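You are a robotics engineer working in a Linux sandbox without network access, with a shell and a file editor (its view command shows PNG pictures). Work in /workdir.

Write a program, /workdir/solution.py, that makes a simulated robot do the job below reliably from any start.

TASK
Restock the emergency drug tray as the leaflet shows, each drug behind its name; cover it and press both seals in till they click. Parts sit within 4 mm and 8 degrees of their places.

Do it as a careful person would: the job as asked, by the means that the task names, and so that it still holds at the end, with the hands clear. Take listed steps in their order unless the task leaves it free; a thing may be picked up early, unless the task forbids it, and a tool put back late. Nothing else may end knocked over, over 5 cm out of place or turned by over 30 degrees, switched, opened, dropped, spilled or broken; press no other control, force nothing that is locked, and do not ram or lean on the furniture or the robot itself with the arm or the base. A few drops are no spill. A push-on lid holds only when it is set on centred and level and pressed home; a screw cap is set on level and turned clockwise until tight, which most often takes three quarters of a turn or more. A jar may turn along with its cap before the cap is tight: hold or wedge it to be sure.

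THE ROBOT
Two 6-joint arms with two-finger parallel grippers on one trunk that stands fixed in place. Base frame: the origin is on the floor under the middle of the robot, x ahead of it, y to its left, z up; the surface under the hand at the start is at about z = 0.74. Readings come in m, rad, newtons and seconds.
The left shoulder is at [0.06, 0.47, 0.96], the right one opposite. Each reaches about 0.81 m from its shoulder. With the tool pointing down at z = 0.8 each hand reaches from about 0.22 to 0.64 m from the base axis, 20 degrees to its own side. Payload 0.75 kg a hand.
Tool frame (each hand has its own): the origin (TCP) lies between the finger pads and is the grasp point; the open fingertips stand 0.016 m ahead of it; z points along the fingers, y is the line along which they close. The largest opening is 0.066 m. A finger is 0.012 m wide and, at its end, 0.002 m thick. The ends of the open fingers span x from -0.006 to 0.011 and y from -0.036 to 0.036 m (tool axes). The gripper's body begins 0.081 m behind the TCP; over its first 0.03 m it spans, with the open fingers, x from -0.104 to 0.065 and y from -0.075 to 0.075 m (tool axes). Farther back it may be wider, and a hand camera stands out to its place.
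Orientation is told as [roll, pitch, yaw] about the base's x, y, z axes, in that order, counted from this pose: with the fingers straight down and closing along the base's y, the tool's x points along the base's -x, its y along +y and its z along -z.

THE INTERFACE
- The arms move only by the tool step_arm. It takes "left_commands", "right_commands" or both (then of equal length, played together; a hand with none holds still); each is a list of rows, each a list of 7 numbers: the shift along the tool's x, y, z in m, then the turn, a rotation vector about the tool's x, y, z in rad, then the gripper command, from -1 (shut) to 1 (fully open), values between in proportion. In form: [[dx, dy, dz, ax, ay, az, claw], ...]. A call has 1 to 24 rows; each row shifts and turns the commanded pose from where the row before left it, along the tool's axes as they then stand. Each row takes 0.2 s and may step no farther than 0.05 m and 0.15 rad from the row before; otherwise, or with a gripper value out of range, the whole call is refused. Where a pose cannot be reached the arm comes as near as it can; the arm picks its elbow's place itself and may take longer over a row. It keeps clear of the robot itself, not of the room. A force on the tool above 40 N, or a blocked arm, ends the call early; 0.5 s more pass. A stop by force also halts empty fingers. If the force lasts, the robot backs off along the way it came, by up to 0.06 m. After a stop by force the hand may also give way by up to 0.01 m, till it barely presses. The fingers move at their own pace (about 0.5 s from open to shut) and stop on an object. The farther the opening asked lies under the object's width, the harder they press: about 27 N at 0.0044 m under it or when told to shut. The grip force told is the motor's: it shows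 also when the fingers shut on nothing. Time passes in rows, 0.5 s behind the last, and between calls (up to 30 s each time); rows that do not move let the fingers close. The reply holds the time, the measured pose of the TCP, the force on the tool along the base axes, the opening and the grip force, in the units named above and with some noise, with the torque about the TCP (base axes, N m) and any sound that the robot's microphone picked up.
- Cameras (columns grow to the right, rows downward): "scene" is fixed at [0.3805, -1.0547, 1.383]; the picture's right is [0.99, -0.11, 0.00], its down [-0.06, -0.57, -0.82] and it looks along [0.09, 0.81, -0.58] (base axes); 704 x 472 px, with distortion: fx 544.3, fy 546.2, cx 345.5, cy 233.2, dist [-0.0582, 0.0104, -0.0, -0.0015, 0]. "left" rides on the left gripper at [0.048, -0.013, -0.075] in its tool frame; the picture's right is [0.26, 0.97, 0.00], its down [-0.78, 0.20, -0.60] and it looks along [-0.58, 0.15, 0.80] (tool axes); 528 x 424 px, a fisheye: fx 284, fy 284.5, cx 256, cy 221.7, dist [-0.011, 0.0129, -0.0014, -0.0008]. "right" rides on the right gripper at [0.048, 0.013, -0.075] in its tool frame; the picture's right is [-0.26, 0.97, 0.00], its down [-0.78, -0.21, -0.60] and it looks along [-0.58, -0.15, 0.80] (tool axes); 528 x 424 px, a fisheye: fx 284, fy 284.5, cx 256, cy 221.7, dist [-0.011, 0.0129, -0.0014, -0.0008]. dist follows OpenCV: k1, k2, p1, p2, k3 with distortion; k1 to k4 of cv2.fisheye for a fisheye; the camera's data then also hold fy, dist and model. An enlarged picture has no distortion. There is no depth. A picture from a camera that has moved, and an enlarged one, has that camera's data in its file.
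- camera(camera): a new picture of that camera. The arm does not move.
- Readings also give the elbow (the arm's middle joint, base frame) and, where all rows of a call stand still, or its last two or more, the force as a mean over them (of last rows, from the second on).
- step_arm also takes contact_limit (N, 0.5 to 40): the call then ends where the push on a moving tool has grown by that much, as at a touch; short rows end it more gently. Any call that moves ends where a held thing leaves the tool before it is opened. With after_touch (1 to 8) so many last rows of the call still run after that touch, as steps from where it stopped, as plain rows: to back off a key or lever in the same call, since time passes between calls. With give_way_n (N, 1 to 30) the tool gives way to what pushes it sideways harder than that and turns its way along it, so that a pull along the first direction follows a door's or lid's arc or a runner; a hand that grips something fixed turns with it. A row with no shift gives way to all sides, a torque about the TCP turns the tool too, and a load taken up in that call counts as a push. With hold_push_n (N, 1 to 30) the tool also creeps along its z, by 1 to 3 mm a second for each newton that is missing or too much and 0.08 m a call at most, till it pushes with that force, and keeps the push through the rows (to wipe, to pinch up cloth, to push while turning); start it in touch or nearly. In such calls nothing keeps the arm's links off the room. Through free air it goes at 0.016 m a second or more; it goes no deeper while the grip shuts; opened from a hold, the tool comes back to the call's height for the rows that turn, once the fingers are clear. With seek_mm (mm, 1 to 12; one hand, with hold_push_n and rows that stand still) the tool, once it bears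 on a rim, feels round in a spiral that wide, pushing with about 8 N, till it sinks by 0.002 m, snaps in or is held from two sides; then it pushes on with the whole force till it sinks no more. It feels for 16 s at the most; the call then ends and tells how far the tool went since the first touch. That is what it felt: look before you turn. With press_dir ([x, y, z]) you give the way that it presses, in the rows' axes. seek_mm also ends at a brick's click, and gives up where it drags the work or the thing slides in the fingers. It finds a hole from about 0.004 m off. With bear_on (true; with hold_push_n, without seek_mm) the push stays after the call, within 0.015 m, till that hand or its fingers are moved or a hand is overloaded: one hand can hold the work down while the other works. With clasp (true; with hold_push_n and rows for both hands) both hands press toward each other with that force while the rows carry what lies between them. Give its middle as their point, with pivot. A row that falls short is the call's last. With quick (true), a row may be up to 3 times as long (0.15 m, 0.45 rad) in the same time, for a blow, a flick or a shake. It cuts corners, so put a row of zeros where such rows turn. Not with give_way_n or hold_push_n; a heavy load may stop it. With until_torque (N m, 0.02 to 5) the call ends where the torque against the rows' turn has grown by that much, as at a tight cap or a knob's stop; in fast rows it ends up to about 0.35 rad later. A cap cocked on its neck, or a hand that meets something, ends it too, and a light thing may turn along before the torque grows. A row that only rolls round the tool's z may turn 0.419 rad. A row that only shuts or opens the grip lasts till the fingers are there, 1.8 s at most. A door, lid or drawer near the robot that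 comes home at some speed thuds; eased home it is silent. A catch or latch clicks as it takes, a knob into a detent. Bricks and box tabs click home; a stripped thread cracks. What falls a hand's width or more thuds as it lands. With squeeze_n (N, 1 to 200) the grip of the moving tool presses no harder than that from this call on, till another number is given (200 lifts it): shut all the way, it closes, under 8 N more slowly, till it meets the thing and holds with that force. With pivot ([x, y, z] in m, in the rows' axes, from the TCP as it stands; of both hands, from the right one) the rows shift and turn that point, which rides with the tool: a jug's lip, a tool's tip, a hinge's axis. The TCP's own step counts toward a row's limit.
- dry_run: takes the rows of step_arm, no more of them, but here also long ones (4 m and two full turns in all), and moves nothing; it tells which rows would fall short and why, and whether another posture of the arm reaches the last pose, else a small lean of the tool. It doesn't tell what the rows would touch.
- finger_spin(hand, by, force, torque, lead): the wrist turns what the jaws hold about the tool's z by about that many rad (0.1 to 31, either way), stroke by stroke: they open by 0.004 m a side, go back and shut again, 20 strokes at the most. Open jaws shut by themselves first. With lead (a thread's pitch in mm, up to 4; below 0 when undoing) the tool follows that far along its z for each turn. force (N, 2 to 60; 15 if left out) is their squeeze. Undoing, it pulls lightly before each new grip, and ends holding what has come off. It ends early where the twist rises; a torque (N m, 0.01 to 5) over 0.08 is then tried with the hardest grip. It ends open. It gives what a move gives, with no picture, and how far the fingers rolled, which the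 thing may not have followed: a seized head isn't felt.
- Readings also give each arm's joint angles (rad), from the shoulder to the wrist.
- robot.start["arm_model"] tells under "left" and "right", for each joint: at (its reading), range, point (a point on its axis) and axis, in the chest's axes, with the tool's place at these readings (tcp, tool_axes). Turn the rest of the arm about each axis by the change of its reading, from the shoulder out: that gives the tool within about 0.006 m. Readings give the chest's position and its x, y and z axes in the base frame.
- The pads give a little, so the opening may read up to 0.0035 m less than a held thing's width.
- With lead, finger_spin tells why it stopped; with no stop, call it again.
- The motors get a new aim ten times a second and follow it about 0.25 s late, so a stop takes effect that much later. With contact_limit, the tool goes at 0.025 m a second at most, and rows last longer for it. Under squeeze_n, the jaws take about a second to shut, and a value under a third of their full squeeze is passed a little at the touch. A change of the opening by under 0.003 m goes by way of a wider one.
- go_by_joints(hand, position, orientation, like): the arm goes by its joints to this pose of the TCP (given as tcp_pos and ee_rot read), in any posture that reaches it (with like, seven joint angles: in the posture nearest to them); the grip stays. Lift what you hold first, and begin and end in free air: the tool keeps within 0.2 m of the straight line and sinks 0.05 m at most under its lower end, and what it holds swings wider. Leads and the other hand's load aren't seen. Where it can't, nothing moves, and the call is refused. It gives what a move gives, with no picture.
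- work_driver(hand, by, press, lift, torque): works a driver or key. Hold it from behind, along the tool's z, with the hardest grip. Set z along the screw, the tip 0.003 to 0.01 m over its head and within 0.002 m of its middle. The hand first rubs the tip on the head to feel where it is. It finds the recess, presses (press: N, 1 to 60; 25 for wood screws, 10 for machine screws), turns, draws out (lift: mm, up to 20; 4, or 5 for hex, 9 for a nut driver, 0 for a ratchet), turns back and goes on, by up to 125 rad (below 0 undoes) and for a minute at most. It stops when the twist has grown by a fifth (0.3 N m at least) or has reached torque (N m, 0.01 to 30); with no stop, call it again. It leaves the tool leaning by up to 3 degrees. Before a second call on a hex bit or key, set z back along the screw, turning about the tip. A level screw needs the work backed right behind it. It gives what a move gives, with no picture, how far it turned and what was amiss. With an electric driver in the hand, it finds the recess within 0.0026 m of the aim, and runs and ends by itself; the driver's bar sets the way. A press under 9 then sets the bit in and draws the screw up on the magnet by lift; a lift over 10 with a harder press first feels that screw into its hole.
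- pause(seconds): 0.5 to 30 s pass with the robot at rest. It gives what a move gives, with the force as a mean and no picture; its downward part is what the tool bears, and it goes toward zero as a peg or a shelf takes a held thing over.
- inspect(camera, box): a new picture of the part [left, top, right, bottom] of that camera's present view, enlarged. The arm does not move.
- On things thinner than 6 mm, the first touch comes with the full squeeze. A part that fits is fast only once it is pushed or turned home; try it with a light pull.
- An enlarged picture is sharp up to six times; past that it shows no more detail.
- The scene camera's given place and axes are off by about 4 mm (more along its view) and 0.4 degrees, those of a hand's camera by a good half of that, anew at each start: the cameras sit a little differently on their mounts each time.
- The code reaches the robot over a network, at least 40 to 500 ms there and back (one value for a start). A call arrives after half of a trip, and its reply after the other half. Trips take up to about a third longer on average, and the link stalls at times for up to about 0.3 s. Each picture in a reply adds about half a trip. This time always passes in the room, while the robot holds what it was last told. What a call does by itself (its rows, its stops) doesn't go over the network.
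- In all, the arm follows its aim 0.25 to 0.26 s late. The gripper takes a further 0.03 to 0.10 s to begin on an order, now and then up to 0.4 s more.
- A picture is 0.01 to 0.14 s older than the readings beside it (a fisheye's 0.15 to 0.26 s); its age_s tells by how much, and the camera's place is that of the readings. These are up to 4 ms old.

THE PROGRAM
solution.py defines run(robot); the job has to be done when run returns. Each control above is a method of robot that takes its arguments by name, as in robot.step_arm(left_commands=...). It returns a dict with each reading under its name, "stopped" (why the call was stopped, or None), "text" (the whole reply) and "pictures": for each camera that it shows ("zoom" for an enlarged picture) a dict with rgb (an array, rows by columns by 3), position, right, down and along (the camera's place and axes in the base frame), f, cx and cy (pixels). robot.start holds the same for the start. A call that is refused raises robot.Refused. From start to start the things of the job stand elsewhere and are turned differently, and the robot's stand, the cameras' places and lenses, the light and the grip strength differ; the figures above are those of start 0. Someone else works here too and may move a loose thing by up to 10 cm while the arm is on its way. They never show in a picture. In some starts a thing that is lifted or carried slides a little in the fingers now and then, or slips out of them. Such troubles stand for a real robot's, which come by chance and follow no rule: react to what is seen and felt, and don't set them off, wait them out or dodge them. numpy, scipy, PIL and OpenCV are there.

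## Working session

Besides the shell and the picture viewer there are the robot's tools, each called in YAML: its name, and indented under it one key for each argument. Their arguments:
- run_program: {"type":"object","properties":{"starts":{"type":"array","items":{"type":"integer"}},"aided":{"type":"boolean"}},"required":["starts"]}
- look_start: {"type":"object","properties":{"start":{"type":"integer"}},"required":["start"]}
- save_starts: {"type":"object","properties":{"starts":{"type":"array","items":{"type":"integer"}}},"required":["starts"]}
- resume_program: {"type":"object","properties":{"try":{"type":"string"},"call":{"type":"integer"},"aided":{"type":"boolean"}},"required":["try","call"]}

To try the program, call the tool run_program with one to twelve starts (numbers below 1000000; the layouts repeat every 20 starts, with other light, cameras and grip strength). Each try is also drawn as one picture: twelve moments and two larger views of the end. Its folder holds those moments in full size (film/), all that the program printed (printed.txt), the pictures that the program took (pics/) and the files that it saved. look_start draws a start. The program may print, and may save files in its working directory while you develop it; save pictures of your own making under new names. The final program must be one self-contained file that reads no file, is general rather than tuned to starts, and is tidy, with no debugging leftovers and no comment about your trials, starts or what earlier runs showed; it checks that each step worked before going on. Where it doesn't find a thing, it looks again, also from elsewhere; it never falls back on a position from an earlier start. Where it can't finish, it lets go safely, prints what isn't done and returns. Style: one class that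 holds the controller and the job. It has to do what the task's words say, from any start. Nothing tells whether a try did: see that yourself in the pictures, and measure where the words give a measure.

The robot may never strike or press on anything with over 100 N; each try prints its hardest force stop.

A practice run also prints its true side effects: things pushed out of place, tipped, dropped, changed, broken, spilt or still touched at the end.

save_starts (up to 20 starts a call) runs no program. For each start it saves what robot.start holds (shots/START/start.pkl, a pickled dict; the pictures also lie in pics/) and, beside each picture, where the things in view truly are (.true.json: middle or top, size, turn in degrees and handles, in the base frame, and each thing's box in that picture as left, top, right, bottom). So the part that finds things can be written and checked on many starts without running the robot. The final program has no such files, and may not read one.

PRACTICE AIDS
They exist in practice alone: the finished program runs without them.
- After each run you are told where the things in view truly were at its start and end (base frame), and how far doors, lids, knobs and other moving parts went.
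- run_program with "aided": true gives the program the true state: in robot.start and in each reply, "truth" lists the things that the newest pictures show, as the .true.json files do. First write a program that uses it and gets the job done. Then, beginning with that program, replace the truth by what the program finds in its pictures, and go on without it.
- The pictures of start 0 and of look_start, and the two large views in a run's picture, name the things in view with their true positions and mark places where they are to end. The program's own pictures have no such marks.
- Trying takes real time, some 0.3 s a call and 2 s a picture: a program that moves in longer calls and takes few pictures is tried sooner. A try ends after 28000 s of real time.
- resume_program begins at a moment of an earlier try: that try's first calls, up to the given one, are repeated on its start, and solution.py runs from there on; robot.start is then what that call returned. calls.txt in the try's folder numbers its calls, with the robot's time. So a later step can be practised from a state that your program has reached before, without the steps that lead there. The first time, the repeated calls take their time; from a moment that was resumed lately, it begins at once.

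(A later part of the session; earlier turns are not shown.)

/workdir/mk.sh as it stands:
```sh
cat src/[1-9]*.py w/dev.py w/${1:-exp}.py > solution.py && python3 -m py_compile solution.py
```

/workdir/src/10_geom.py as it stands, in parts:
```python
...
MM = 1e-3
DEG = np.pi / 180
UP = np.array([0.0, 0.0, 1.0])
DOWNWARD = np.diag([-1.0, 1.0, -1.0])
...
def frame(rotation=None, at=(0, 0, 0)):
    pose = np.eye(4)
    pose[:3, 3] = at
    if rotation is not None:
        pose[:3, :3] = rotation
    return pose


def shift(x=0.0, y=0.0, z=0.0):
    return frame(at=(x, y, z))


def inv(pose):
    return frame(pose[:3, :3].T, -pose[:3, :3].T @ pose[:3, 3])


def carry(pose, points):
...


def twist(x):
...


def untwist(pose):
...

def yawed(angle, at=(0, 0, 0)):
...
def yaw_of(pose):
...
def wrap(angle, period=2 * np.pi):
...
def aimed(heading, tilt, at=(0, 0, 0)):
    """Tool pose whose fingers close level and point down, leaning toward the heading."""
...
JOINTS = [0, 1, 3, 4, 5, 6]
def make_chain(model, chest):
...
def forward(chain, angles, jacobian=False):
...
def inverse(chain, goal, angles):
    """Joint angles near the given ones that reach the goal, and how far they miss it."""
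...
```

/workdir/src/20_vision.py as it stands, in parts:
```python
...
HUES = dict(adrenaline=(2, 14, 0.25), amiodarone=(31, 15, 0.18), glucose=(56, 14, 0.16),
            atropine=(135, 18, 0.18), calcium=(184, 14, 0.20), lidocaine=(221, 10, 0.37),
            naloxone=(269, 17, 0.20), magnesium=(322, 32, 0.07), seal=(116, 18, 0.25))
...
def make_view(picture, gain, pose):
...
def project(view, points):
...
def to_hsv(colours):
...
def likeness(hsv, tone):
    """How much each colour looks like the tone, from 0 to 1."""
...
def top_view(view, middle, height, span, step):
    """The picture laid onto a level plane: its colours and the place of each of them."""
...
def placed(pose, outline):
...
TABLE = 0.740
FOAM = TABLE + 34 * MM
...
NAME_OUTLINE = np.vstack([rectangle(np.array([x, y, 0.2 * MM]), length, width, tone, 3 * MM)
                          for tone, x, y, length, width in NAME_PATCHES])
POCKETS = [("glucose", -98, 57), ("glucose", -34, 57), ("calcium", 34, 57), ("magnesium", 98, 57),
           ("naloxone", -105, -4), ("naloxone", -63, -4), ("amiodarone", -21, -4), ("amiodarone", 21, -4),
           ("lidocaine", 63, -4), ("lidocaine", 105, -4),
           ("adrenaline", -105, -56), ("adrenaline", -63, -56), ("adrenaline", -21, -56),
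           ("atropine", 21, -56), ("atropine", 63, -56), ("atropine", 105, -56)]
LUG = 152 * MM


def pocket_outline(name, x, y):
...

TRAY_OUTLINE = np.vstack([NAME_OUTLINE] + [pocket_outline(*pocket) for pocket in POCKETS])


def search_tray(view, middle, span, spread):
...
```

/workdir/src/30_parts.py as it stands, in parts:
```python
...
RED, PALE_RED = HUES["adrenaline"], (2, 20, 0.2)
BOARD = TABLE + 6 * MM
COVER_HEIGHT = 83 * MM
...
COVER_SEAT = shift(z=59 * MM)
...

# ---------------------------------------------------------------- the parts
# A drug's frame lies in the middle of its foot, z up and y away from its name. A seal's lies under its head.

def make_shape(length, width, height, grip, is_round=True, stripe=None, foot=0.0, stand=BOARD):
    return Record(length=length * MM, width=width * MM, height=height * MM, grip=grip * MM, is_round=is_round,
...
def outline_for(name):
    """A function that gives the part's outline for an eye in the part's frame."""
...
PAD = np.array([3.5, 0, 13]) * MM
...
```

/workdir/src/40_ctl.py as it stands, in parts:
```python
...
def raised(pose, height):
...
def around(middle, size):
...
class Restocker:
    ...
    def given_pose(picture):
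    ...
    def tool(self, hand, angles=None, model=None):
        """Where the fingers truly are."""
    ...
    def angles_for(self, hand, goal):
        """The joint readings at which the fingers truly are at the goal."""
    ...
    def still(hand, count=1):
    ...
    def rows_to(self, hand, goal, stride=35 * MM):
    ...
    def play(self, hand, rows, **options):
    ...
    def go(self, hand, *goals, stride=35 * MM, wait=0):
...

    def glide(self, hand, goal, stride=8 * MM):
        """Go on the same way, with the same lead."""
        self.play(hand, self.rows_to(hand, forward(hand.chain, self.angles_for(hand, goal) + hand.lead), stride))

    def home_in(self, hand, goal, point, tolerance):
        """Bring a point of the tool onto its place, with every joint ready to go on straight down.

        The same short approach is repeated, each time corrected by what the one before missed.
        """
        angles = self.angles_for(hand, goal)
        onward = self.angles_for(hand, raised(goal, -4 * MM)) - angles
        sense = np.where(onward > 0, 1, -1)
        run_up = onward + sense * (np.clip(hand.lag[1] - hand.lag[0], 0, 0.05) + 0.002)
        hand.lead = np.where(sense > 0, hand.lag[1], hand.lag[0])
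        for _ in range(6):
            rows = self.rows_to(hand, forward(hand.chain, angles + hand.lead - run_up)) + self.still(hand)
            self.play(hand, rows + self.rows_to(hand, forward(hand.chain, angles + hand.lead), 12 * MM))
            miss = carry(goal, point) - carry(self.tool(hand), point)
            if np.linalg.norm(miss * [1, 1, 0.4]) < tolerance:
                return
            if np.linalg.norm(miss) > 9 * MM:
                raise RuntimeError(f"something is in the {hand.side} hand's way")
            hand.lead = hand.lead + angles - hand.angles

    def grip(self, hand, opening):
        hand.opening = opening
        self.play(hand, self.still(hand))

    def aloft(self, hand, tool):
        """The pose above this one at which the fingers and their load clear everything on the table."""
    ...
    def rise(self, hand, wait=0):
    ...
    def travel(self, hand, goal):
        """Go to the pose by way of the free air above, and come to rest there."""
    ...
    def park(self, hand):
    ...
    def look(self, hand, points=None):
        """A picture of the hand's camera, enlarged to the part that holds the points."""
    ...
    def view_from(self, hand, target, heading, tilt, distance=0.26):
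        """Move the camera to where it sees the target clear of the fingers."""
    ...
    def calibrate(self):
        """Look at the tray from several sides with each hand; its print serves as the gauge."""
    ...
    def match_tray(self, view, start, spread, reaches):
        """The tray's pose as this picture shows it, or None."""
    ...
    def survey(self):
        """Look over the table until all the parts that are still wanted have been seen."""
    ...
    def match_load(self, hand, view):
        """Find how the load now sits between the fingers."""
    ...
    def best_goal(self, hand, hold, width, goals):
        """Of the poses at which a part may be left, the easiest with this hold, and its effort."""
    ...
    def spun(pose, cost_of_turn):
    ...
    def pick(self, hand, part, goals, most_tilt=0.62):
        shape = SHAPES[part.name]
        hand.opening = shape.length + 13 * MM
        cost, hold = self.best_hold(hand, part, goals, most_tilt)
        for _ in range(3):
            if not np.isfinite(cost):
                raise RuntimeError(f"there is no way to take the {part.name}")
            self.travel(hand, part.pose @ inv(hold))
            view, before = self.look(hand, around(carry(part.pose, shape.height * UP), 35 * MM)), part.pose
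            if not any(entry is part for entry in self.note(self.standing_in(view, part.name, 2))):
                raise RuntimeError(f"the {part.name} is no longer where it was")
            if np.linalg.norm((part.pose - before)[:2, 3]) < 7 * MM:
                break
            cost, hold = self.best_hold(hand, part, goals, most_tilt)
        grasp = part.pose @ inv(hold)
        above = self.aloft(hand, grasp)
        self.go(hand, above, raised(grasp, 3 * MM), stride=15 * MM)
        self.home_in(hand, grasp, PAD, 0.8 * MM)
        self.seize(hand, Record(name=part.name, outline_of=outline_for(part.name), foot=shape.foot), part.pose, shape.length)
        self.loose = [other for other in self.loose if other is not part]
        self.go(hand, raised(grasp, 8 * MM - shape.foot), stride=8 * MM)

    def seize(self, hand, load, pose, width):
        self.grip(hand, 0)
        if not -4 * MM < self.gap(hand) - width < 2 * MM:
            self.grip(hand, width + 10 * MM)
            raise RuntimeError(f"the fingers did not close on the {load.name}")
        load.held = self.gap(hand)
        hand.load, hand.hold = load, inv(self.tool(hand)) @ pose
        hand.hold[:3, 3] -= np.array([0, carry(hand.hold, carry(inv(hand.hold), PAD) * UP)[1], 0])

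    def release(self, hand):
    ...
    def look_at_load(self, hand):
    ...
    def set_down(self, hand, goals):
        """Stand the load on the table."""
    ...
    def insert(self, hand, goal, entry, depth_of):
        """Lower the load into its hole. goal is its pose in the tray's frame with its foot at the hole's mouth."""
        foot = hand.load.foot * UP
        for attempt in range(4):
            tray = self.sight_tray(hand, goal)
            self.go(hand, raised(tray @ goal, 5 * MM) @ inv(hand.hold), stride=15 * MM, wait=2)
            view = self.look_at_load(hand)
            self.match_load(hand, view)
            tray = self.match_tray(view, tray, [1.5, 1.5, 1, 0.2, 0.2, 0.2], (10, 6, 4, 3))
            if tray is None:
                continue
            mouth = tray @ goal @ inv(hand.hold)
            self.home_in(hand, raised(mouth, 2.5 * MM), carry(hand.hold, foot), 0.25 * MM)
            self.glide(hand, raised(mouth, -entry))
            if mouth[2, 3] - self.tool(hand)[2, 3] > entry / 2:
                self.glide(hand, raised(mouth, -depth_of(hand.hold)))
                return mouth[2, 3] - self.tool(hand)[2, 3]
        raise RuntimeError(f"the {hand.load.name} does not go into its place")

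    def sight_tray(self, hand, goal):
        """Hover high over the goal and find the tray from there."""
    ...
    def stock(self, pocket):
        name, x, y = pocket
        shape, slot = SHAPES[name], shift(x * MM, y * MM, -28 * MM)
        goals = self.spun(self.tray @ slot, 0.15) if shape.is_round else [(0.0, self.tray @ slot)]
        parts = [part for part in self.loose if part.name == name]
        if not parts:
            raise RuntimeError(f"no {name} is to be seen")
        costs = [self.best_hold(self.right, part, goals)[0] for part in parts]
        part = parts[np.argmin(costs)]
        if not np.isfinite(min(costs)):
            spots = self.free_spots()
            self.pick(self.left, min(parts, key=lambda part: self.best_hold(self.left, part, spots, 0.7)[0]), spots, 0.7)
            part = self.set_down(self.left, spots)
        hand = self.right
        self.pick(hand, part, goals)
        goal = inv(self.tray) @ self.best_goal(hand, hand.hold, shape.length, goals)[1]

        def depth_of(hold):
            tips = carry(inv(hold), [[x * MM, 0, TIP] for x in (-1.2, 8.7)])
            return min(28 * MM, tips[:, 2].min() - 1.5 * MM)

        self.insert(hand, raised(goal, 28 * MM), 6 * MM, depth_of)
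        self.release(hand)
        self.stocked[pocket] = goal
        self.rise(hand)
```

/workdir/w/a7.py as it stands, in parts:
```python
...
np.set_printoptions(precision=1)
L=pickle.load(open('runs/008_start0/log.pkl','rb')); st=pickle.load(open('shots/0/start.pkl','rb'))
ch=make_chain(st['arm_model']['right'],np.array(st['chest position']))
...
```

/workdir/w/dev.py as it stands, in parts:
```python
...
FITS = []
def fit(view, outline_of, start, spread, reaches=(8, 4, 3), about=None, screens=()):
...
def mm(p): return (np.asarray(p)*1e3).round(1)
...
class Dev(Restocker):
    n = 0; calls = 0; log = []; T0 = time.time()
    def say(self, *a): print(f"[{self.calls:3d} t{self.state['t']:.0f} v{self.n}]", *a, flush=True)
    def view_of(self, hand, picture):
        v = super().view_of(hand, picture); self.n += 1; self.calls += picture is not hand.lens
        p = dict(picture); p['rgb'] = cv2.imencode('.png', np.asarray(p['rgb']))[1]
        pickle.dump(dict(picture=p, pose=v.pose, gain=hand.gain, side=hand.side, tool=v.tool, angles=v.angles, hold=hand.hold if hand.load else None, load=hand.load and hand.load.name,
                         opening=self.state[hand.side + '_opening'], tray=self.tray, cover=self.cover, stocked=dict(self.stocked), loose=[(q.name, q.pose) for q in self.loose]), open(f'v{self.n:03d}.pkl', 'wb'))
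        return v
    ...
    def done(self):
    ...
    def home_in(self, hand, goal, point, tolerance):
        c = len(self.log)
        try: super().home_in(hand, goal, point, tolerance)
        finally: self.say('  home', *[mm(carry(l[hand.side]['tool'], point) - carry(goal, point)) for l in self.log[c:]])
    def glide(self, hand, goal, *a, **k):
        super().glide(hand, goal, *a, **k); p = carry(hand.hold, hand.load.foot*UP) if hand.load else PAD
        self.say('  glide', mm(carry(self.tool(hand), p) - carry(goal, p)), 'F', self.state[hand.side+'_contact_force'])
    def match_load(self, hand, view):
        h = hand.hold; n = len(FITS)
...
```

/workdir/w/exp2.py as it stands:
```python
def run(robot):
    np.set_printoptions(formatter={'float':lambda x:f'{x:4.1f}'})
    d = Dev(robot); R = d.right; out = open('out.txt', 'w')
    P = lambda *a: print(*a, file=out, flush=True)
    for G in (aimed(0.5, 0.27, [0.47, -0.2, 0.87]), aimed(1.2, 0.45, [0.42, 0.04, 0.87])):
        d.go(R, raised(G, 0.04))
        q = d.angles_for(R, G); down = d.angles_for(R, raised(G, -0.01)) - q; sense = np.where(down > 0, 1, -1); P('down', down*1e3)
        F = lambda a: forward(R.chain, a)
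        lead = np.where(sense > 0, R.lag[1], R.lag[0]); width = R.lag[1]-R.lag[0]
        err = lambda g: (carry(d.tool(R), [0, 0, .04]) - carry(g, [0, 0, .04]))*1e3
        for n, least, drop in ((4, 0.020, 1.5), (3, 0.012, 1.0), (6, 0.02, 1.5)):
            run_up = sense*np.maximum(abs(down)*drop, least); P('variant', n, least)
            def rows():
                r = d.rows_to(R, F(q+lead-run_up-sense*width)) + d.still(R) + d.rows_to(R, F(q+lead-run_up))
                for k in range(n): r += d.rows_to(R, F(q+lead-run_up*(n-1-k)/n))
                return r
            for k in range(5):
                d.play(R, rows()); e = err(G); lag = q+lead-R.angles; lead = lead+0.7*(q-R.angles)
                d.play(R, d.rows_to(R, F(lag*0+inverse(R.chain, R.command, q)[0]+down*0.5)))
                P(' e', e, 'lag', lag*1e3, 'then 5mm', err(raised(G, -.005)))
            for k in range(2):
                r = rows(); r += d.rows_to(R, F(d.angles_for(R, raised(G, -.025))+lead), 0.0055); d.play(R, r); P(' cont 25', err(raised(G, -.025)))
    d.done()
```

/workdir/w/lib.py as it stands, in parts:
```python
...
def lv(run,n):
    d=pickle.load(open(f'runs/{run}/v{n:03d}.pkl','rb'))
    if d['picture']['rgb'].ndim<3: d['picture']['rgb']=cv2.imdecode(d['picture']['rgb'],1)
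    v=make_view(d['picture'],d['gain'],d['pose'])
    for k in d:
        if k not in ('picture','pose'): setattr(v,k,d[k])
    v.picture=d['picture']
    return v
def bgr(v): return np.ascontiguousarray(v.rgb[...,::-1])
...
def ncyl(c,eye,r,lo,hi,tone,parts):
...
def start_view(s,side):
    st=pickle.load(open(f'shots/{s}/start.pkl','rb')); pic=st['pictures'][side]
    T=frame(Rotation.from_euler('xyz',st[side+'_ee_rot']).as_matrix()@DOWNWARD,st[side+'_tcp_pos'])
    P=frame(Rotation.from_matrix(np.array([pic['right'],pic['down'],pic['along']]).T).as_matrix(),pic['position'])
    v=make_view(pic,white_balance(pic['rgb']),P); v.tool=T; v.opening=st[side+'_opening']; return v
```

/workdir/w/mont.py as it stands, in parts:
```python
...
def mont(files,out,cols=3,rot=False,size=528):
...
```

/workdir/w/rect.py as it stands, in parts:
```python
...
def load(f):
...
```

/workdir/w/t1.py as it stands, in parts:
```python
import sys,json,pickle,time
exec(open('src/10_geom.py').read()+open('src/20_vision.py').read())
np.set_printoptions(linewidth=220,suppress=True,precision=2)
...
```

View /workdir/pics/tmp.png

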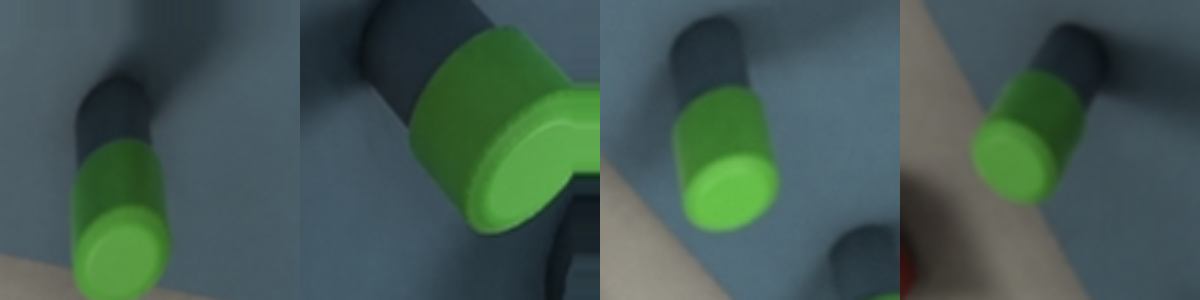

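```bash
cd /workdir && python3 - <<'E'
import re
p='src/20_vision.py'; s=open(p).read()
i=s.index('\n\nTRAY_OUTLINE'); s=s[:i]; open(p,'w').write(s)
p='src/30_parts.py'; s=open(p).read()
s=s.replace('''RED)])


# ---------------------------------------------------------------- the parts''','''RED)])


def spot_cover(view, middle):
    """Poses at which the picture may show the cover, going by red patches of its handle's size."""
    step, top = 2 * MM, BOARD + COVER_HEIGHT
    colours, places = top_view(view, middle, top + 20 * MM, 0.22, step)
    mask = (likeness(to_hsv(colours), RED) > 0.5).astype(np.uint8)
    for contour in cv2.findContours(mask, cv2.RETR_EXTERNAL, cv2.CHAIN_APPROX_SIMPLE)[0]:
        centre, (length, width), angle = cv2.minAreaRect(contour)
        if 60 * MM < max(length, width) * step < 110 * MM and 8 * MM < min(length, width) * step < 45 * MM:
            yield yawed((angle + 90 * (width > length)) * DEG, [*(places[0, 0, :2] + np.array(centre) * step), top])


# ---------------------------------------------------------------- the parts''')
open(p,'w').write(s)
p='src/40_ctl.py'; s=open(p).read()
a=s.index('    def home_in('); b=s.index('    def grip(')
s=s[:a]+'''    def home_in(self, hand, goal, point, tolerance, tries):
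        """Bring a point of the tool onto its place from above, with every joint ready to go on straight down.

        The same slow approach is repeated, each time corrected by a part of what the one before missed.
        """
        angles = self.angles_for(hand, goal)
        onward = self.angles_for(hand, raised(goal, -10 * MM)) - angles
        sense = np.where(onward > 0, 1, -1)
        run_up, slack = sense * np.maximum(np.abs(onward), 0.012), sense * np.clip(hand.lag[1] - hand.lag[0], 0, 0.03)
        hand.lead = np.where(sense > 0, hand.lag[1], hand.lag[0])
        for attempt in range(tries):
            end = angles + hand.lead
            rows = self.rows_to(hand, forward(hand.chain, end - run_up - slack)) + self.still(hand)
            for share in (1, 2 / 3, 1 / 3, 0):
                rows += self.rows_to(hand, forward(hand.chain, end - share * run_up))
            self.play(hand, rows)
            miss = carry(goal, point) - carry(self.tool(hand), point)
            if np.linalg.norm(miss) > 10 * MM:
                raise RuntimeError(f"something is in the {hand.side} hand's way")
            if np.linalg.norm(miss * [1, 1, 0.3]) < tolerance * (1 + 0.15 * attempt) or attempt == tries - 1:
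                return
            hand.lead = hand.lead + (0.5 if attempt else 0.8) * (angles - hand.angles)

'''+s[b:]
s=s.replace("def glide(self, hand, goal, stride=8 * MM):","def glide(self, hand, goal, stride=6 * MM, **options):")
s=s.replace("""        self.play(hand, self.rows_to(hand, forward(hand.chain, self.angles_for(hand, goal) + hand.lead), stride))""",
"""        command = forward(hand.chain, self.angles_for(hand, goal) + hand.lead)
        return self.play(hand, self.rows_to(hand, command, stride), **options)""")
s=s.replace("""        above = self.aloft(hand, grasp)
        self.go(hand, above, raised(grasp, 3 * MM), stride=15 * MM)
        self.home_in(hand, grasp, PAD, 0.8 * MM)
""","""        self.reach_down(hand, grasp, shape.height - shape.grip + 8 * MM)
""")
s=s.replace("""    def seize(self""","""    def reach_down(self, hand, grasp, clear):
        self.go(hand, self.aloft(hand, raised(grasp, clear + 8 * MM)), raised(grasp, clear + 8 * MM), stride=20 * MM)
        self.home_in(hand, raised(grasp, clear), PAD, 1.2 * MM, 3)
        self.glide(hand, grasp, 7 * MM)

    def seize(self""")
s=s.replace("carry(hand.hold, foot), 0.25 * MM)","carry(hand.hold, foot), 0.6 * MM, 5)")
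s=s.replace("-28 * MM","-POCKET_DEPTH").replace("min(28 * MM,","min(POCKET_DEPTH,").replace("raised(goal, 28 * MM)","raised(goal, POCKET_DEPTH)")
s+='''
    # ------------------------------------------------------------ the cover

    def match_cover(self, view, starts, spread):
        for start in starts:
            found = fit(view, cover_outline, start, spread, (24, 16, 10, 6, 4, 3))
            if found.count > 60 and found.share > 0.55:
                return found.pose
        return None

    def find_cover(self):
        for x, y, heading in ((0.44, -0.575, -0.2), (0.44, -0.48, 0.0), (0.42, -0.66, -0.5), (0.54, -0.57, 0.3)):
            self.view_from(self.right, np.array([x, y, BOARD + COVER_HEIGHT]), heading, 0.1, 0.27)
            view = self.look(self.right, around([x, y, BOARD + COVER_HEIGHT], 0.17))
            pose = self.match_cover(view, spot_cover(view, [x, y]), [15, 15, 4, 0.5, 0.5, 8])
            if pose is not None:
                self.cover = yawed(wrap(yaw_of(pose) - yaw_of(self.tray), np.pi) + yaw_of(self.tray), pose[:3, 3])
                return
        raise RuntimeError("the cover is not to be seen")

    def pick_cover(self):
        hand, hold = self.right, inv(aimed(np.pi, 0.15, 12 * MM * UP) @ frame(at=-PAD))
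        hand.opening = 34 * MM
        self.travel(hand, raised(self.cover, 50 * MM) @ inv(hold))
        view = self.look(hand, around(self.cover[:3, 3], 75 * MM))
        pose = self.match_cover(view, [self.cover], [4, 4, 2, 0.5, 0.5, 2])
        if pose is None:
            raise RuntimeError("the cover is no longer where it was")
        self.cover = yawed(yaw_of(pose), pose[:3, 3])
        self.reach_down(hand, self.cover @ inv(hold), 20 * MM)
        self.seize(hand, Record(name="cover", outline_of=cover_outline, foot=-COVER_HEIGHT), self.cover, 14 * MM)
        self.go(hand, raised(self.cover, 20 * MM) @ inv(hold), stride=8 * MM)
        self.cover = None
'''
open(p,'w').write(s)
p='src/20_vision.py'; s=open(p).read()
s=s.replace("LUG = 152 * MM\n","POCKET_DEPTH = 20 * MM\nLUG = 152 * MM\n"); open(p,'w').write(s)
p='w/dev.py'; s=open(p).read()
s=s.replace("def home_in(self, hand, goal, point, tolerance):","def home_in(self, hand, goal, point, *a):").replace("super().home_in(hand, goal, point, tolerance)","super().home_in(hand, goal, point, *a)")
s=s.replace("        super().glide(hand, goal, *a, **k); p =","        r = super().glide(hand, goal, *a, **k); p =").replace("self.state[hand.side+'_contact_force'])\n","self.state[hand.side+'_contact_force']); return r\n")
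s=s.replace("tool=v.tool, angles=v.angles,","tool=v.tool, angles=v.angles, state={k: x for k, x in self.state.items() if k not in ('pictures', 'truth')}, model=hand.model, mount=hand.mount,")
s=s.replace("def say(self, *a): print(f\"[{self.calls:3d} t{self.state['t']:.0f} v{self.n}]\", *a, flush=True)","out = open('out.txt', 'w')\n    def say(self, *a): print(f\"[{self.calls:3d} t{self.state['t']:.0f} v{self.n}]\", *a, flush=True, file=self.out)")
s+='''    def match_cover(self, view, starts, spread):
        r = super().match_cover(view, starts, spread); f = FITS[-1]; self.say('  cover', f.count, round(f.share, 2), mm(f.pose[:3, 3]), (Rotation.from_matrix(f.pose[:3,:3]).as_euler('xyz')/DEG).round(1)); return r
    def scene(self, name, X, half):
        v = make_view(self.robot.start['pictures']['scene'], 1, self.given_pose(self.robot.start['pictures']['scene'])); p = project(v, np.array(X))
        r = self.robot.inspect(camera='scene', box=[int(x) for x in (*(p-half), *(p+half))])['pictures']['zoom']; self.calls += 1; pickle.dump(r, open(name+'.pkl', 'wb'))
'''
open(p,'w').write(s)
E
cat > w/exp3.py <<'E'
def run(robot):
    d = Dev(robot); R = d.right
    try:
        d.calibrate()
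        G = aimed(0.4, 0.27, carry(d.tray, [0, 0, 0.09])); d.travel(R, raised(G, .01))
        for k in range(10):
            d.home_in(R, frame(at=np.random.randn(3)*.001) @ G, PAD, 1, 1); d.play(R, d.still(R, 1)); d.look(R, around(d.tray[:3, 3], .09))
        d.stocked = {p: shift(z=-1) for p in POCKETS}; d.survey(); d.stocked = {}
        part = [p for p in d.loose if p.name == 'seal'][0]
        goals = d.spun(d.tray @ shift(LUG, 0, 0.004), 0)
        d.pick(R, part, goals); d.rise(R, 2); d.look_at_load(R)
        d.scene('s1', (d.tool(R) @ R.hold)[:3, 3], 30)
        d.go(R, aimed(0.9, 1.0, [0.45, -0.02, 0.92]), wait=2)
        d.go(d.left, aimed(-1.2, 0.9, [0.42, 0.10, 0.93]), wait=2); d.look(d.left, around(d.tool(R)[:3, 3], 0.03)); d.park(d.left)
        d.go(R, aimed(0.9, 0.3, [0.45, -0.02, 0.95]))
        d.travel(R, d.tray @ shift(LUG, 0, 0.004) @ yawed(np.pi/2) @ inv(R.hold))
        goal = inv(d.tray) @ d.best_goal(R, R.hold, 0.016, goals)[1]
        tray = d.sight_tray(R, goal); d.go(R, raised(tray @ goal, 0.03) @ inv(R.hold), wait=2); d.look_at_load(R); d.scene('s2', (d.tool(R) @ R.hold)[:3, 3], 30)
        d.set_down(R, d.spun(yawed(0, [.30, -.15, TABLE+0.02]), 0))
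    except Exception: traceback.print_exc(file=d.out)
    try:
        if R.load: d.release(R)
        d.find_cover(); d.pick_cover(); d.rise(R, 2)
        v = d.look(R, around((d.tool(R) @ R.hold)[:3, 3], .08)); d.match_load(R, v)
        d.travel(R, d.tray @ COVER_SEAT @ inv(R.hold)); d.look(R); v = d.look(R, around(d.tray[:3, 3], .1)); d.match_load(R, v)
        tray = d.match_tray(v, d.tray, [4, 4, 2, 0.5, 0.5, 1.5], (16, 10, 6, 4, 3))
        d.go(R, raised(d.tray @ COVER_SEAT, .032) @ inv(R.hold), stride=0.015, wait=2); v = d.look(R, around(d.tray[:3, 3], .1)); d.match_load(R, v)
        tray = d.match_tray(v, d.tray, [4, 4, 2, 0.5, 0.5, 1.5], (16, 10, 6, 4, 3))
        seat = tray @ COVER_SEAT @ inv(R.hold)
        d.home_in(R, raised(seat, .028), carry(R.hold, R.load.foot*UP), 0.0007, 5); d.scene('s3', d.tray[:3, 3], 90)
        d.glide(R, raised(seat, .016)); d.glide(R, raised(seat, -.004)); d.scene('s4', d.tray[:3, 3], 90)
        d.release(R); d.ceiling = FOAM + .105; d.rise(R, 2); d.look(R, around(d.tray[:3, 3], .15))
        d.view_from(R, carry(d.tray, [LUG, 0, 0]), 1.2, 0.1, 0.2); d.look(R, around(carry(d.tray, [LUG, 0, 0]), .03))
    except Exception: traceback.print_exc(file=d.out)
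    finally: d.done()
E
sh mk.sh exp3
```

```text
(no output)
```

run_program:
  starts: [0]

```text
start 0: the program ran to its end; ended at 127 s after 90 calls; force stops 0; side effects: none; picture: runs/011_start0/film.png
truly, at the start (base frame, m): emergency drug tray middle [0.503, -0.254, 0.757], turned -98.0 degrees; adrenaline vial middle [0.383, -0.026, 0.772], turned -115.0 degrees; adrenaline vial middle [0.328, 0.028, 0.772], turned -78.0 degrees; adrenaline vial middle [0.438, 0.082, 0.772], turned -91.0 degrees; atropine vial middle [0.383, 0.136, 0.772], turned -104.0 degrees; atropine vial middle [0.438, -0.026, 0.772], turned -67.0 degrees; atropine vial middle [0.328, 0.136, 0.772], turned -80.0 degrees; naloxone vial middle [0.383, 0.082, 0.772], turned -93.0 degrees; naloxone vial middle [0.438, 0.028, 0.772], turned -106.0 degrees; amiodarone vial middle [0.328, -0.026, 0.772], turned -69.0 degrees; amiodarone vial middle [0.438, 0.136, 0.772], turned -82.0 degrees; lidocaine vial middle [0.328, 0.082, 0.772], turned -95.0 degrees; lidocaine vial middle [0.383, 0.028, 0.772], turned -108.0 degrees; glucose vial middle [0.503, 0.127, 0.782], turned -98.0 degrees; calcium carton middle [0.573, 0.125, 0.779], turned -85.0 degrees; glucose vial middle [0.503, 0.052, 0.782], turned -78.0 degrees
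truly, at the end (base frame, m): emergency drug tray middle [0.503, -0.254, 0.757], turned -98.0 degrees; adrenaline vial middle [0.38, -0.027, 0.772], turned -116.0 degrees; adrenaline vial middle [0.326, 0.028, 0.772], turned -79.0 degrees; adrenaline vial middle [0.437, 0.08, 0.772], turned -92.0 degrees; atropine vial middle [0.382, 0.135, 0.772], turned -105.0 degrees; atropine vial middle [0.435, -0.028, 0.772], turned -68.0 degrees; atropine vial middle [0.327, 0.136, 0.772], turned -81.0 degrees; naloxone vial middle [0.382, 0.081, 0.772], turned -94.0 degrees; amiodarone vial middle [0.325, -0.026, 0.772], turned -70.0 degrees; amiodarone vial middle [0.437, 0.134, 0.772], turned -83.0 degrees; lidocaine vial middle [0.327, 0.082, 0.772], turned -96.0 degrees; lidocaine vial middle [0.381, 0.027, 0.772], turned -109.0 degrees; glucose vial middle [0.502, 0.124, 0.782], turned -99.0 degrees; calcium carton middle [0.572, 0.122, 0.779], turned -86.0 degrees; glucose vial middle [0.501, 0.049, 0.782], turned -79.0 degrees; magnesium carton middle [0.571, 0.048, 0.779], turned -95.0 degrees
```

```bash
cd /workdir && tail -n +10 runs/011_start0/out.txt | cut -c1-250
```

```text
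[ 18 t31 v9] left [ 1.04  0.6  -0.63 -2.94  1.68 -1.64] [ 0.3 -2.5  0.8] [ 0.09 -0.09  0.05] [0.4 1.4 0.6] [-0.05 -0.02  0.  ] seat [1.6 0.3 2. ] [-0.1  0.2 -0. ]
[ 18 t31 v9] right [ 2.39  0.29  0.09 -7.25  0.51 -2.19] [-0.3  2.5  0. ] [-0.48 -0.57 -0.05] [ 0.1 -0.1  0.1] [ 0.03 -0.04 -0.01] seat [ 2.1 -1.6 -0.6] [0.1 0.3 0.3]
[ 18 t31 v9] tray [ 498.8 -255.6  774. ] -98.0
[ 21 t40 v9]   home [1.8 0.3 0.5]
[ 24 t42 v10]   home [ 2.9 -0.1 -0.3]
[ 27 t45 v11]   home [2.9 0.4 1. ]
[ 30 t48 v12]   home [ 1.9 -0.3  0.2]
[ 33 t50 v13]   home [ 2.4 -0.2  0.1]
[ 36 t53 v14]   home [ 2.7 -0.3  0.4]
[ 39 t56 v15]   home [ 2.6 -0.3  1.1]
[ 42 t59 v16]   home [ 1.7 -0.7  1.2]
[ 45 t62 v17]   home [ 2.9 -0.8  1.2]
[ 48 t64 v18]   home [ 2.7 -0.6  1. ]
[ 53 t70 v20] survey seal[497, -26, 768] seal[565, -25, 768]
[ 60 t83 v21]   home [ 1.2 -0.6 -0.8] [3.3 0.2 2.3] [1.5 0.4 1.1]
[ 61 t84 v21]   glide [1.5 2.3 2.1] F [1.3, 1.1, 3.1]
[ 62 t86 v21] seize right seal [494.5 -24.6 772.4] tilt 0.31 head 0.88 gap 14.7 moved [-1.2 -1.4 -3.5]
[ 74 t106 v24]   tray 271 1.0 [-0.3  0.3  0.5] [0.  0.1 0. ]
[ 81 t114 v26]   load 1 30 0.88 [-0.1 -0.3 -1.3] [ 1.5  1.9 -0. ]
[ 86 t122 v27]   cover 307 0.97 [ 436.9 -576.9  828.5] [  -0.4    0.2 -178.6]
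[ 88 t124 v28]   cover 251 0.79 [ 436.4 -577.1  828. ] [  -0.7    0.2 -178.7]
[ 90 t127 v28]   home [ 5.8 -1.8 24.6]
Traceback (most recent call last):
  File "solution.py", line 1245, in run
    d.find_cover(); d.pick_cover(); d.rise(R, 2)
                    ~~~~~~~~~~~~^^
  File "solution.py", line 1157, in pick_cover
    self.reach_down(hand, self.cover @ inv(hold), 20 * MM)
    ~~~~~~~~~~~~~~~^^^^^^^^^^^^^^^^^^^^^^^^^^^^^^^^^^^^^^^
  File "solution.py", line 1030, in reach_down
    self.home_in(hand, raised(grasp, clear), PAD, 1.2 * MM, 3)
    ~~~~~~~~~~~~^^^^^^^^^^^^^^^^^^^^^^^^^^^^^^^^^^^^^^^^^^^^^^
  File "solution.py", line 1200, in home_in
    try: super().home_in(hand, goal, point, *a)
         ~~~~~~~~~~~~~~~^^^^^^^^^^^^^^^^^^^^^^^
  File "solution.py", line 735, in home_in
    raise RuntimeError(f"something is in the {hand.side} hand's way")
RuntimeError: something is in the right hand's way
[ 90 t127 v28] real 202 cpu 14
```

View /workdir/runs/011_start0/film.png

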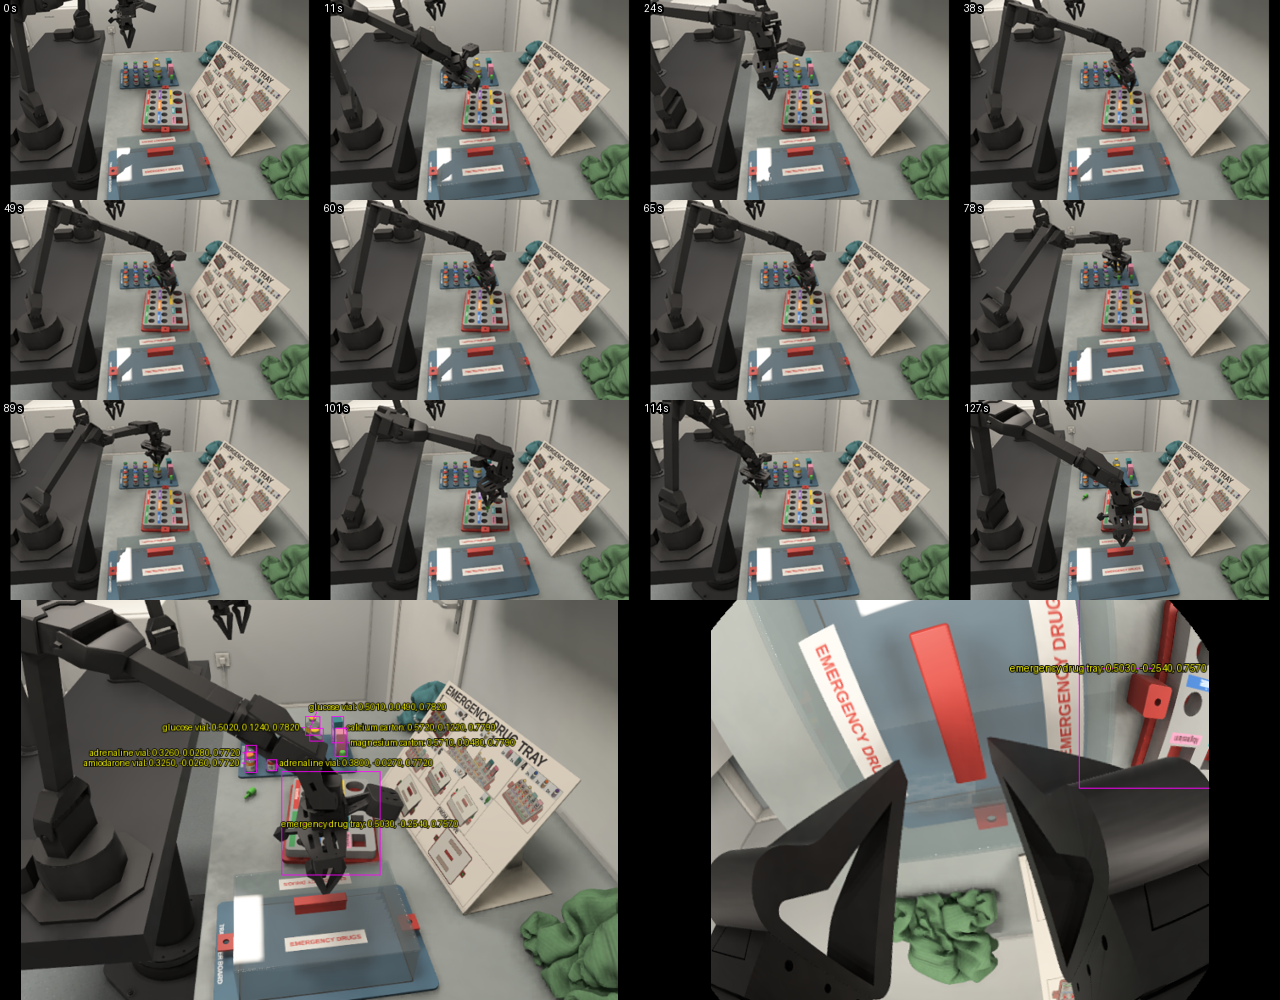

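```bash
cd /workdir && cat > w/a9.py <<'E'
exec(open('w/lib.py').read())
L=pickle.load(open('runs/011_start0/log.pkl','rb'))
for l in L:
    if l['call'] in (59,60,61,62,63,85,87,89,90):
        r=l['right']; print(l['call'],l['t'],l['right_joint angles'],'cmd-read',(r['cmd'][:3,3]-l['right_tcp_pos'])*1e3,'lead',r['lead']*1e3,l['right_contact_force'],l['right_opening'])
print(L[-1]['right']['lag']*1e3); print(L[-1]['text'])
st=pickle.load(open('shots/0/start.pkl','rb')); print(st['arm_model']['right']['range'])
ch=make_chain(st['arm_model']['right'],np.array(st['chest position']))
# which reading is truest
rows=[]
for n in range(10,20):
    v=lv('011_start0',n); o=np.vstack([NAME_OUTLINE]+[pocket_outline(*p) for p in POCKETS])
    f=fit(v,lambda e:o,v.tray,[5,5,5,2,2,2],(10,6,4,3,3))
    cam=inv(f.pose)@v.pose; tool=cam@inv(v.mount)
    s=v.state; T=frame(Rotation.from_euler('xyz',s['right_ee_rot']).as_matrix()@DOWNWARD,s['right_tcp_pos']); q=np.array(s['right_joint angles'])[JOINTS]
    M=v.model_ if hasattr(v,'model_') else None
    rows.append((tool,[q,inverse(ch,T,q)[0],v.angles],f.count))
E
sed -i "s/if k not in ('picture','pose'): setattr(v,k,d\[k\])/if k not in ('picture','pose'): setattr(v,k+'_'*(k=='model'),d[k])/" w/lib.py
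cat >> w/a9.py <<'E'
W=frame(at=[0.45,-0.15,0.8])
for k,name in enumerate(('joints','pose','picture')):
    E=np.array([untwist(inv(t)@inv(v.tray)@W@twist(M[6:12])@inv(W)@forward(ch,qs[k]+M[:6])@twist(M[12:])) for t,qs,c in rows])*1e3
    print(name,E.mean(0),E.std(0))
E
python3 w/a9.py
```

```text
59 81.5 [0.737, 0.918, 0.0, 0.937, 0.175, 0.965, -0.07] cmd-read [-5.96  3.14 -4.98] lead [ 5.42  3.42  3.5   5.29 -9.08 -5.99] [-0.5, 0.0, 2.7] 0.0289
60 83.3 [0.738, 0.918, 0.0, 0.942, 0.176, 0.965, -0.079] cmd-read [-5.84  2.84 -4.94] lead [ 7.22  2.91  7.62  5.31 -8.45 -8.27] [0.1, 0.7, 1.8] 0.0289
61 84.5 [0.74, 0.944, 0.0, 0.944, 0.18, 0.935, -0.082] cmd-read [-5.92  0.82 -5.98] lead [ 7.22  2.91  7.62  5.31 -8.45 -8.27] [1.3, 1.1, 3.1] 0.0289
62 85.5 [0.74, 0.948, 0.0, 0.946, 0.175, 0.939, -0.079] cmd-read [-4.62  2.12 -2.38] lead [ 7.22  2.91  7.62  5.31 -8.45 -8.27] [-9.1, -7.9, 2.8] 0.0147
63 87.4 [0.742, 0.92, 0.0, 0.925, 0.164, 1.009, -0.066] cmd-read [ 0.7   5.43 20.5 ] lead [  7.22 -13.13  -4.27  -9.46   4.58   3.86] [1.0, 0.3, -3.8] 0.0155
85 121.8 [-0.264, 0.005, 0.0, 1.6, 0.075, 1.45, 0.01] cmd-read [-15.52  -9.56 -29.19] lead [ -2.06 -23.49   5.73   6.2   -9.92  -9.99] [-6.0, 2.0, -3.1] 0.0225
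87 123.8 [-0.311, 0.168, 0.0, 1.801, 0.106, 1.059, -0.246] cmd-read [ -9.99  -2.42 -35.7 ] lead [ -5.06  11.36  20.16   9.2  -31.47 -12.99] [1.8, 0.1, 3.0] 0.0335
89 125.2 [-0.316, 0.195, 0.0, 1.854, 0.108, 0.974, -0.25] cmd-read [-10.34  -1.95 -33.81] lead [ -8.06  10.27  23.16  12.2  -34.47 -15.99] [0.5, 0.6, 1.8] 0.0335
90 127.0 [-0.312, 0.206, 0.0, 1.874, 0.099, 0.946, -0.244] cmd-read [ -6.76   3.29 -32.29] lead [  8.11  10.27  23.16  12.2  -34.47 -15.99] [0.6, -0.5, 2.8] 0.0335
[[ -8.06 -26.49   8.73  -6.46 -34.47 -15.99]
 [  8.11  10.27  23.16  12.2  -12.92   1.95]]
t: 127.0
left_tcp_pos: [0.2996, 0.2666, 1.026]
left_ee_rot: [-0.068, -0.133, -0.435]
left_contact_force: [0.3, -1.2, -0.9]
left_wrist_torque: [0.01, -0.02, -0.04]
left_opening: 0.066
left_finger_force: 0.0
left_joint angles: [0.682, -0.234, 0.0, 1.946, 0.035, 1.286, 0.236]
left_elbow: [0.053, 0.4781, 1.2666]
right_tcp_pos: [0.4503, -0.5788, 0.8978]
right_ee_rot: [0.058, -0.133, -0.126]
right_contact_force: [0.6, -0.5, 2.8]
right_wrist_torque: [-0.01, 0.18, 0.01]
right_opening: 0.0335
right_finger_force: 0.1
right_joint angles: [-0.312, 0.206, 0.0, 1.874, 0.099, 0.946, -0.244]
right_elbow: [0.1742, -0.5109, 1.2383]
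right joints allow a turn about the tool's z of: [3.316, -2.793]
chest position: [-0.0001, 0.0002, 0.9599]
chest axes: [[1.0, 0.0, 0.0], [0.0, 1.0, 0.0], [0.0, 0.0, 1.0]]
[[-3.05433, 3.05433], [-1.81514, 1.22173], [0.0, 0.0], [0.03491, 3.10669], [-3.05433, 3.05433], [-1.8326, 2.19911], [-3.05433, 3.05433]]
joints [-0.22  0.27  0.07 -1.72  0.18  0.21] [0.41 0.36 0.32 0.43 1.48 0.62]
pose [-0.15  0.23 -0.01 -1.85  0.36  0.06] [0.08 0.07 0.12 0.59 0.59 0.47]
picture [-0.17  0.24 -0.1  -0.91 -0.18 -0.58] [0.08 0.14 0.09 0.17 0.24 0.12]
```

```bash
cd /workdir && cat > w/a9.py <<'E'
exec(open('w/lib.py').read())
L=pickle.load(open('runs/011_start0/log.pkl','rb'))
for l in L:
    if 62<=l['call']<=85:
        r=l['right']; print(l['call'],l['t'],np.array(l['right_tcp_pos'])*1e3,'cmd-read',(r['cmd'][:3,3]-l['right_tcp_pos'])*1e3,l['right_contact_force'],[x for x in l['text'].split('\n') if not x.startswith(('t:','left_','right_','chest','right joints allow','left joints allow'))], [k for k in l if not k.startswith(('left','right','chest')) and k not in ('t','text','call','stopped')])
out=[]
for n in (22,23,25): out.append(bgr(lv('011_start0',n)))
for n in ('s1','s2'): out.append(np.ascontiguousarray(np.asarray(pickle.load(open(f'runs/011_start0/{n}.pkl','rb'))['rgb'])[...,::-1]))
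mont(out,'pics/tmp.png',3,size=430)
E
python3 w/a9.py
```

```text
62 85.5 [501.9 -27.7 803.5] cmd-read [-4.62  2.12 -2.38] [-9.1, -7.9, 2.8] [] []
63 87.4 [499.5 -30.5 823.7] cmd-read [ 0.7   5.43 20.5 ] [1.0, 0.3, -3.8] [] []
64 89.0 [498.  -32.5 880.7] cmd-read [-0.44  5.39 18.6 ] [0.7, 0.8, -4.2] [] []
67 91.2 [475.6 -36.7 922.8] cmd-read [-7.34  1.47 16.19] [6.7, 4.8, -2.9] ["right hand out of reach, approached as far as the arm can: row 6 (row 6: the arm can't take that pose from this posture; short by 0.006 m and 0.087 rad)"] []
68 93.8 [475.4 -36.8 923.1] cmd-read [-7.14  1.57 15.89] [6.6, 4.3, -3.4] [] []
70 96.1 [475.2 -36.8 923.3] cmd-read [-6.94  1.57 15.69] [5.2, 3.8, -3.5] [] []
71 98.0 [460.8 -22.3 950.4] cmd-read [-7.66  2.01  4.84] [-9.3, -9.7, -1.8] [] []
72 101.5 [ 493.9 -404.5  910.6] cmd-read [ -4.56   1.36 -15.45] [-5.6, -0.3, -1.2] [] []
73 106.0 [ 491.3 -410.6  905.2] cmd-read [ -5.8    1.73 -12.81] [8.4, 0.5, -1.3] [] []
75 107.7 [ 488.4 -417.9  854.3] cmd-read [ -4.65   3.27 -22.95] [-0.2, 0.1, 3.8] [] []
78 109.3 [ 494.  -418.5  902.6] cmd-read [-2.82  2.11 -8.98] [0.7, -1.4, -3.9] [] []
79 112.3 [ 305.  -155.2  907.4] cmd-read [ -1.26   6.24 -12.17] [-2.8, -4.0, -0.3] [] []
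80 114.3 [ 306.4 -161.3  815.3] cmd-read [ -1.43   5.9  -19.28] [0.3, 0.8, 3.5] [] []
82 115.7 [ 302.6 -165.5  798.3] cmd-read [  2.2   11.95 -16.08] [-3.4, -4.8, 1.5] [] []
83 116.7 [ 303.  -165.2  798.1] cmd-read [  1.8   11.65 -15.88] [0.1, -3.2, 0.9] [] []
84 118.2 [ 300.  -168.8  870.9] cmd-read [ 2.64  7.47 -5.36] [-0.2, -0.6, -4.4] [] []
85 121.8 [ 428.7 -554.4 1051. ] cmd-read [-15.52  -9.56 -29.19] [-6.0, 2.0, -3.1] [] []
```

View /workdir/pics/tmp.png

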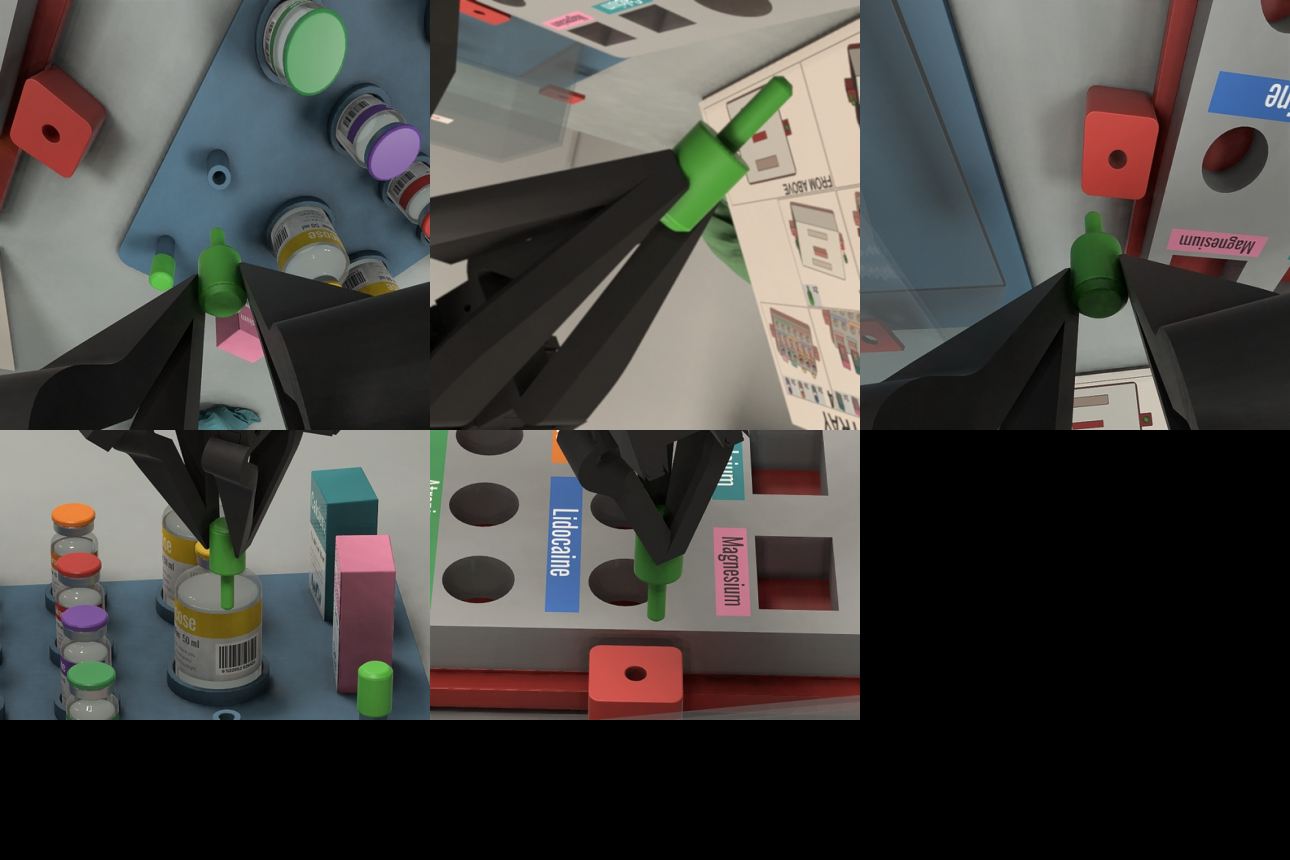

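```bash
cd /workdir && cat > w/a9.py <<'E'
exec(open('w/lib.py').read())
import matplotlib; matplotlib.use('Agg'); import matplotlib.pyplot as plt
fig,ax=plt.subplots(4,6,figsize=(16,9))
for row,(run,s,side,last) in enumerate((('008_start0',0,'right',999),('008_start0',0,'left',999),('011_start0',0,'right',66),('010_start1',1,'right',999))):
    st=pickle.load(open(f'shots/{s}/start.pkl','rb')); ch=make_chain(st['arm_model'][side],np.array(st['chest position']))
    L=[l for l in pickle.load(open(f'runs/{run}/log.pkl','rb')) if l['call']<=last]
    for a,b in zip(L,L[1:]):
        if np.allclose(a[side]['cmd'],b[side]['cmd']): continue
        q=b[side]['q']; c=inverse(ch,b[side]['cmd'],q)[0]; lag=(c-q)*1e3; T,Jm=forward(ch,q,True)
        w=carry(T,[0,0,-0.12]); ext=np.linalg.norm((w-ch.points[1])[:2]); dq=q-a[side]['q']
        for j in range(6):
            g=np.cross(Jm[3:,j],w-T[:3,3])[2]+Jm[2,j]
            ax[row,j].plot(g if j else ext,lag[j],'.',color='r' if dq[j]>0.03 else 'b' if dq[j]<-0.03 else '0.7')
plt.tight_layout(); plt.savefig('pics/tmp.png',dpi=75)
v=lv('011_start0',23)
def mk(p,eye,k):
    P=twist([p[0],p[1],p[2],p[3],p[4],0]); P=B@P; e=carry(inv(P),eye); t=HUES['seal']
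    return placed(P,np.vstack([ncyl(np.zeros(3),e,7.72e-3,0,.02,t,['sides']),ncyl(np.zeros(3),e,p[5],-p[6]+.002,-.004,t,['sides']),ncyl(np.zeros(3),e,p[7],-p[6],0,t,['foot'])]))
for n in (22,25):
    v=lv('011_start0',n); B=v.tool@v.hold; f=fit(v,outline_for('seal'),B,[3,.5,3,.6,5,.6],(16,10,6,4,3),about=v.tool@frame(at=PAD)); print(f.count,f.share,untwist(inv(B)@f.pose)*1e3)
E
python3 w/a9.py
```

```text
Traceback (most recent call last):
  File "/workdir/w/a9.py", line 2, in <module>
    import matplotlib; matplotlib.use('Agg'); import matplotlib.pyplot as plt
    ^^^^^^^^^^^^^^^^^
ModuleNotFoundError: No module named 'matplotlib'
```

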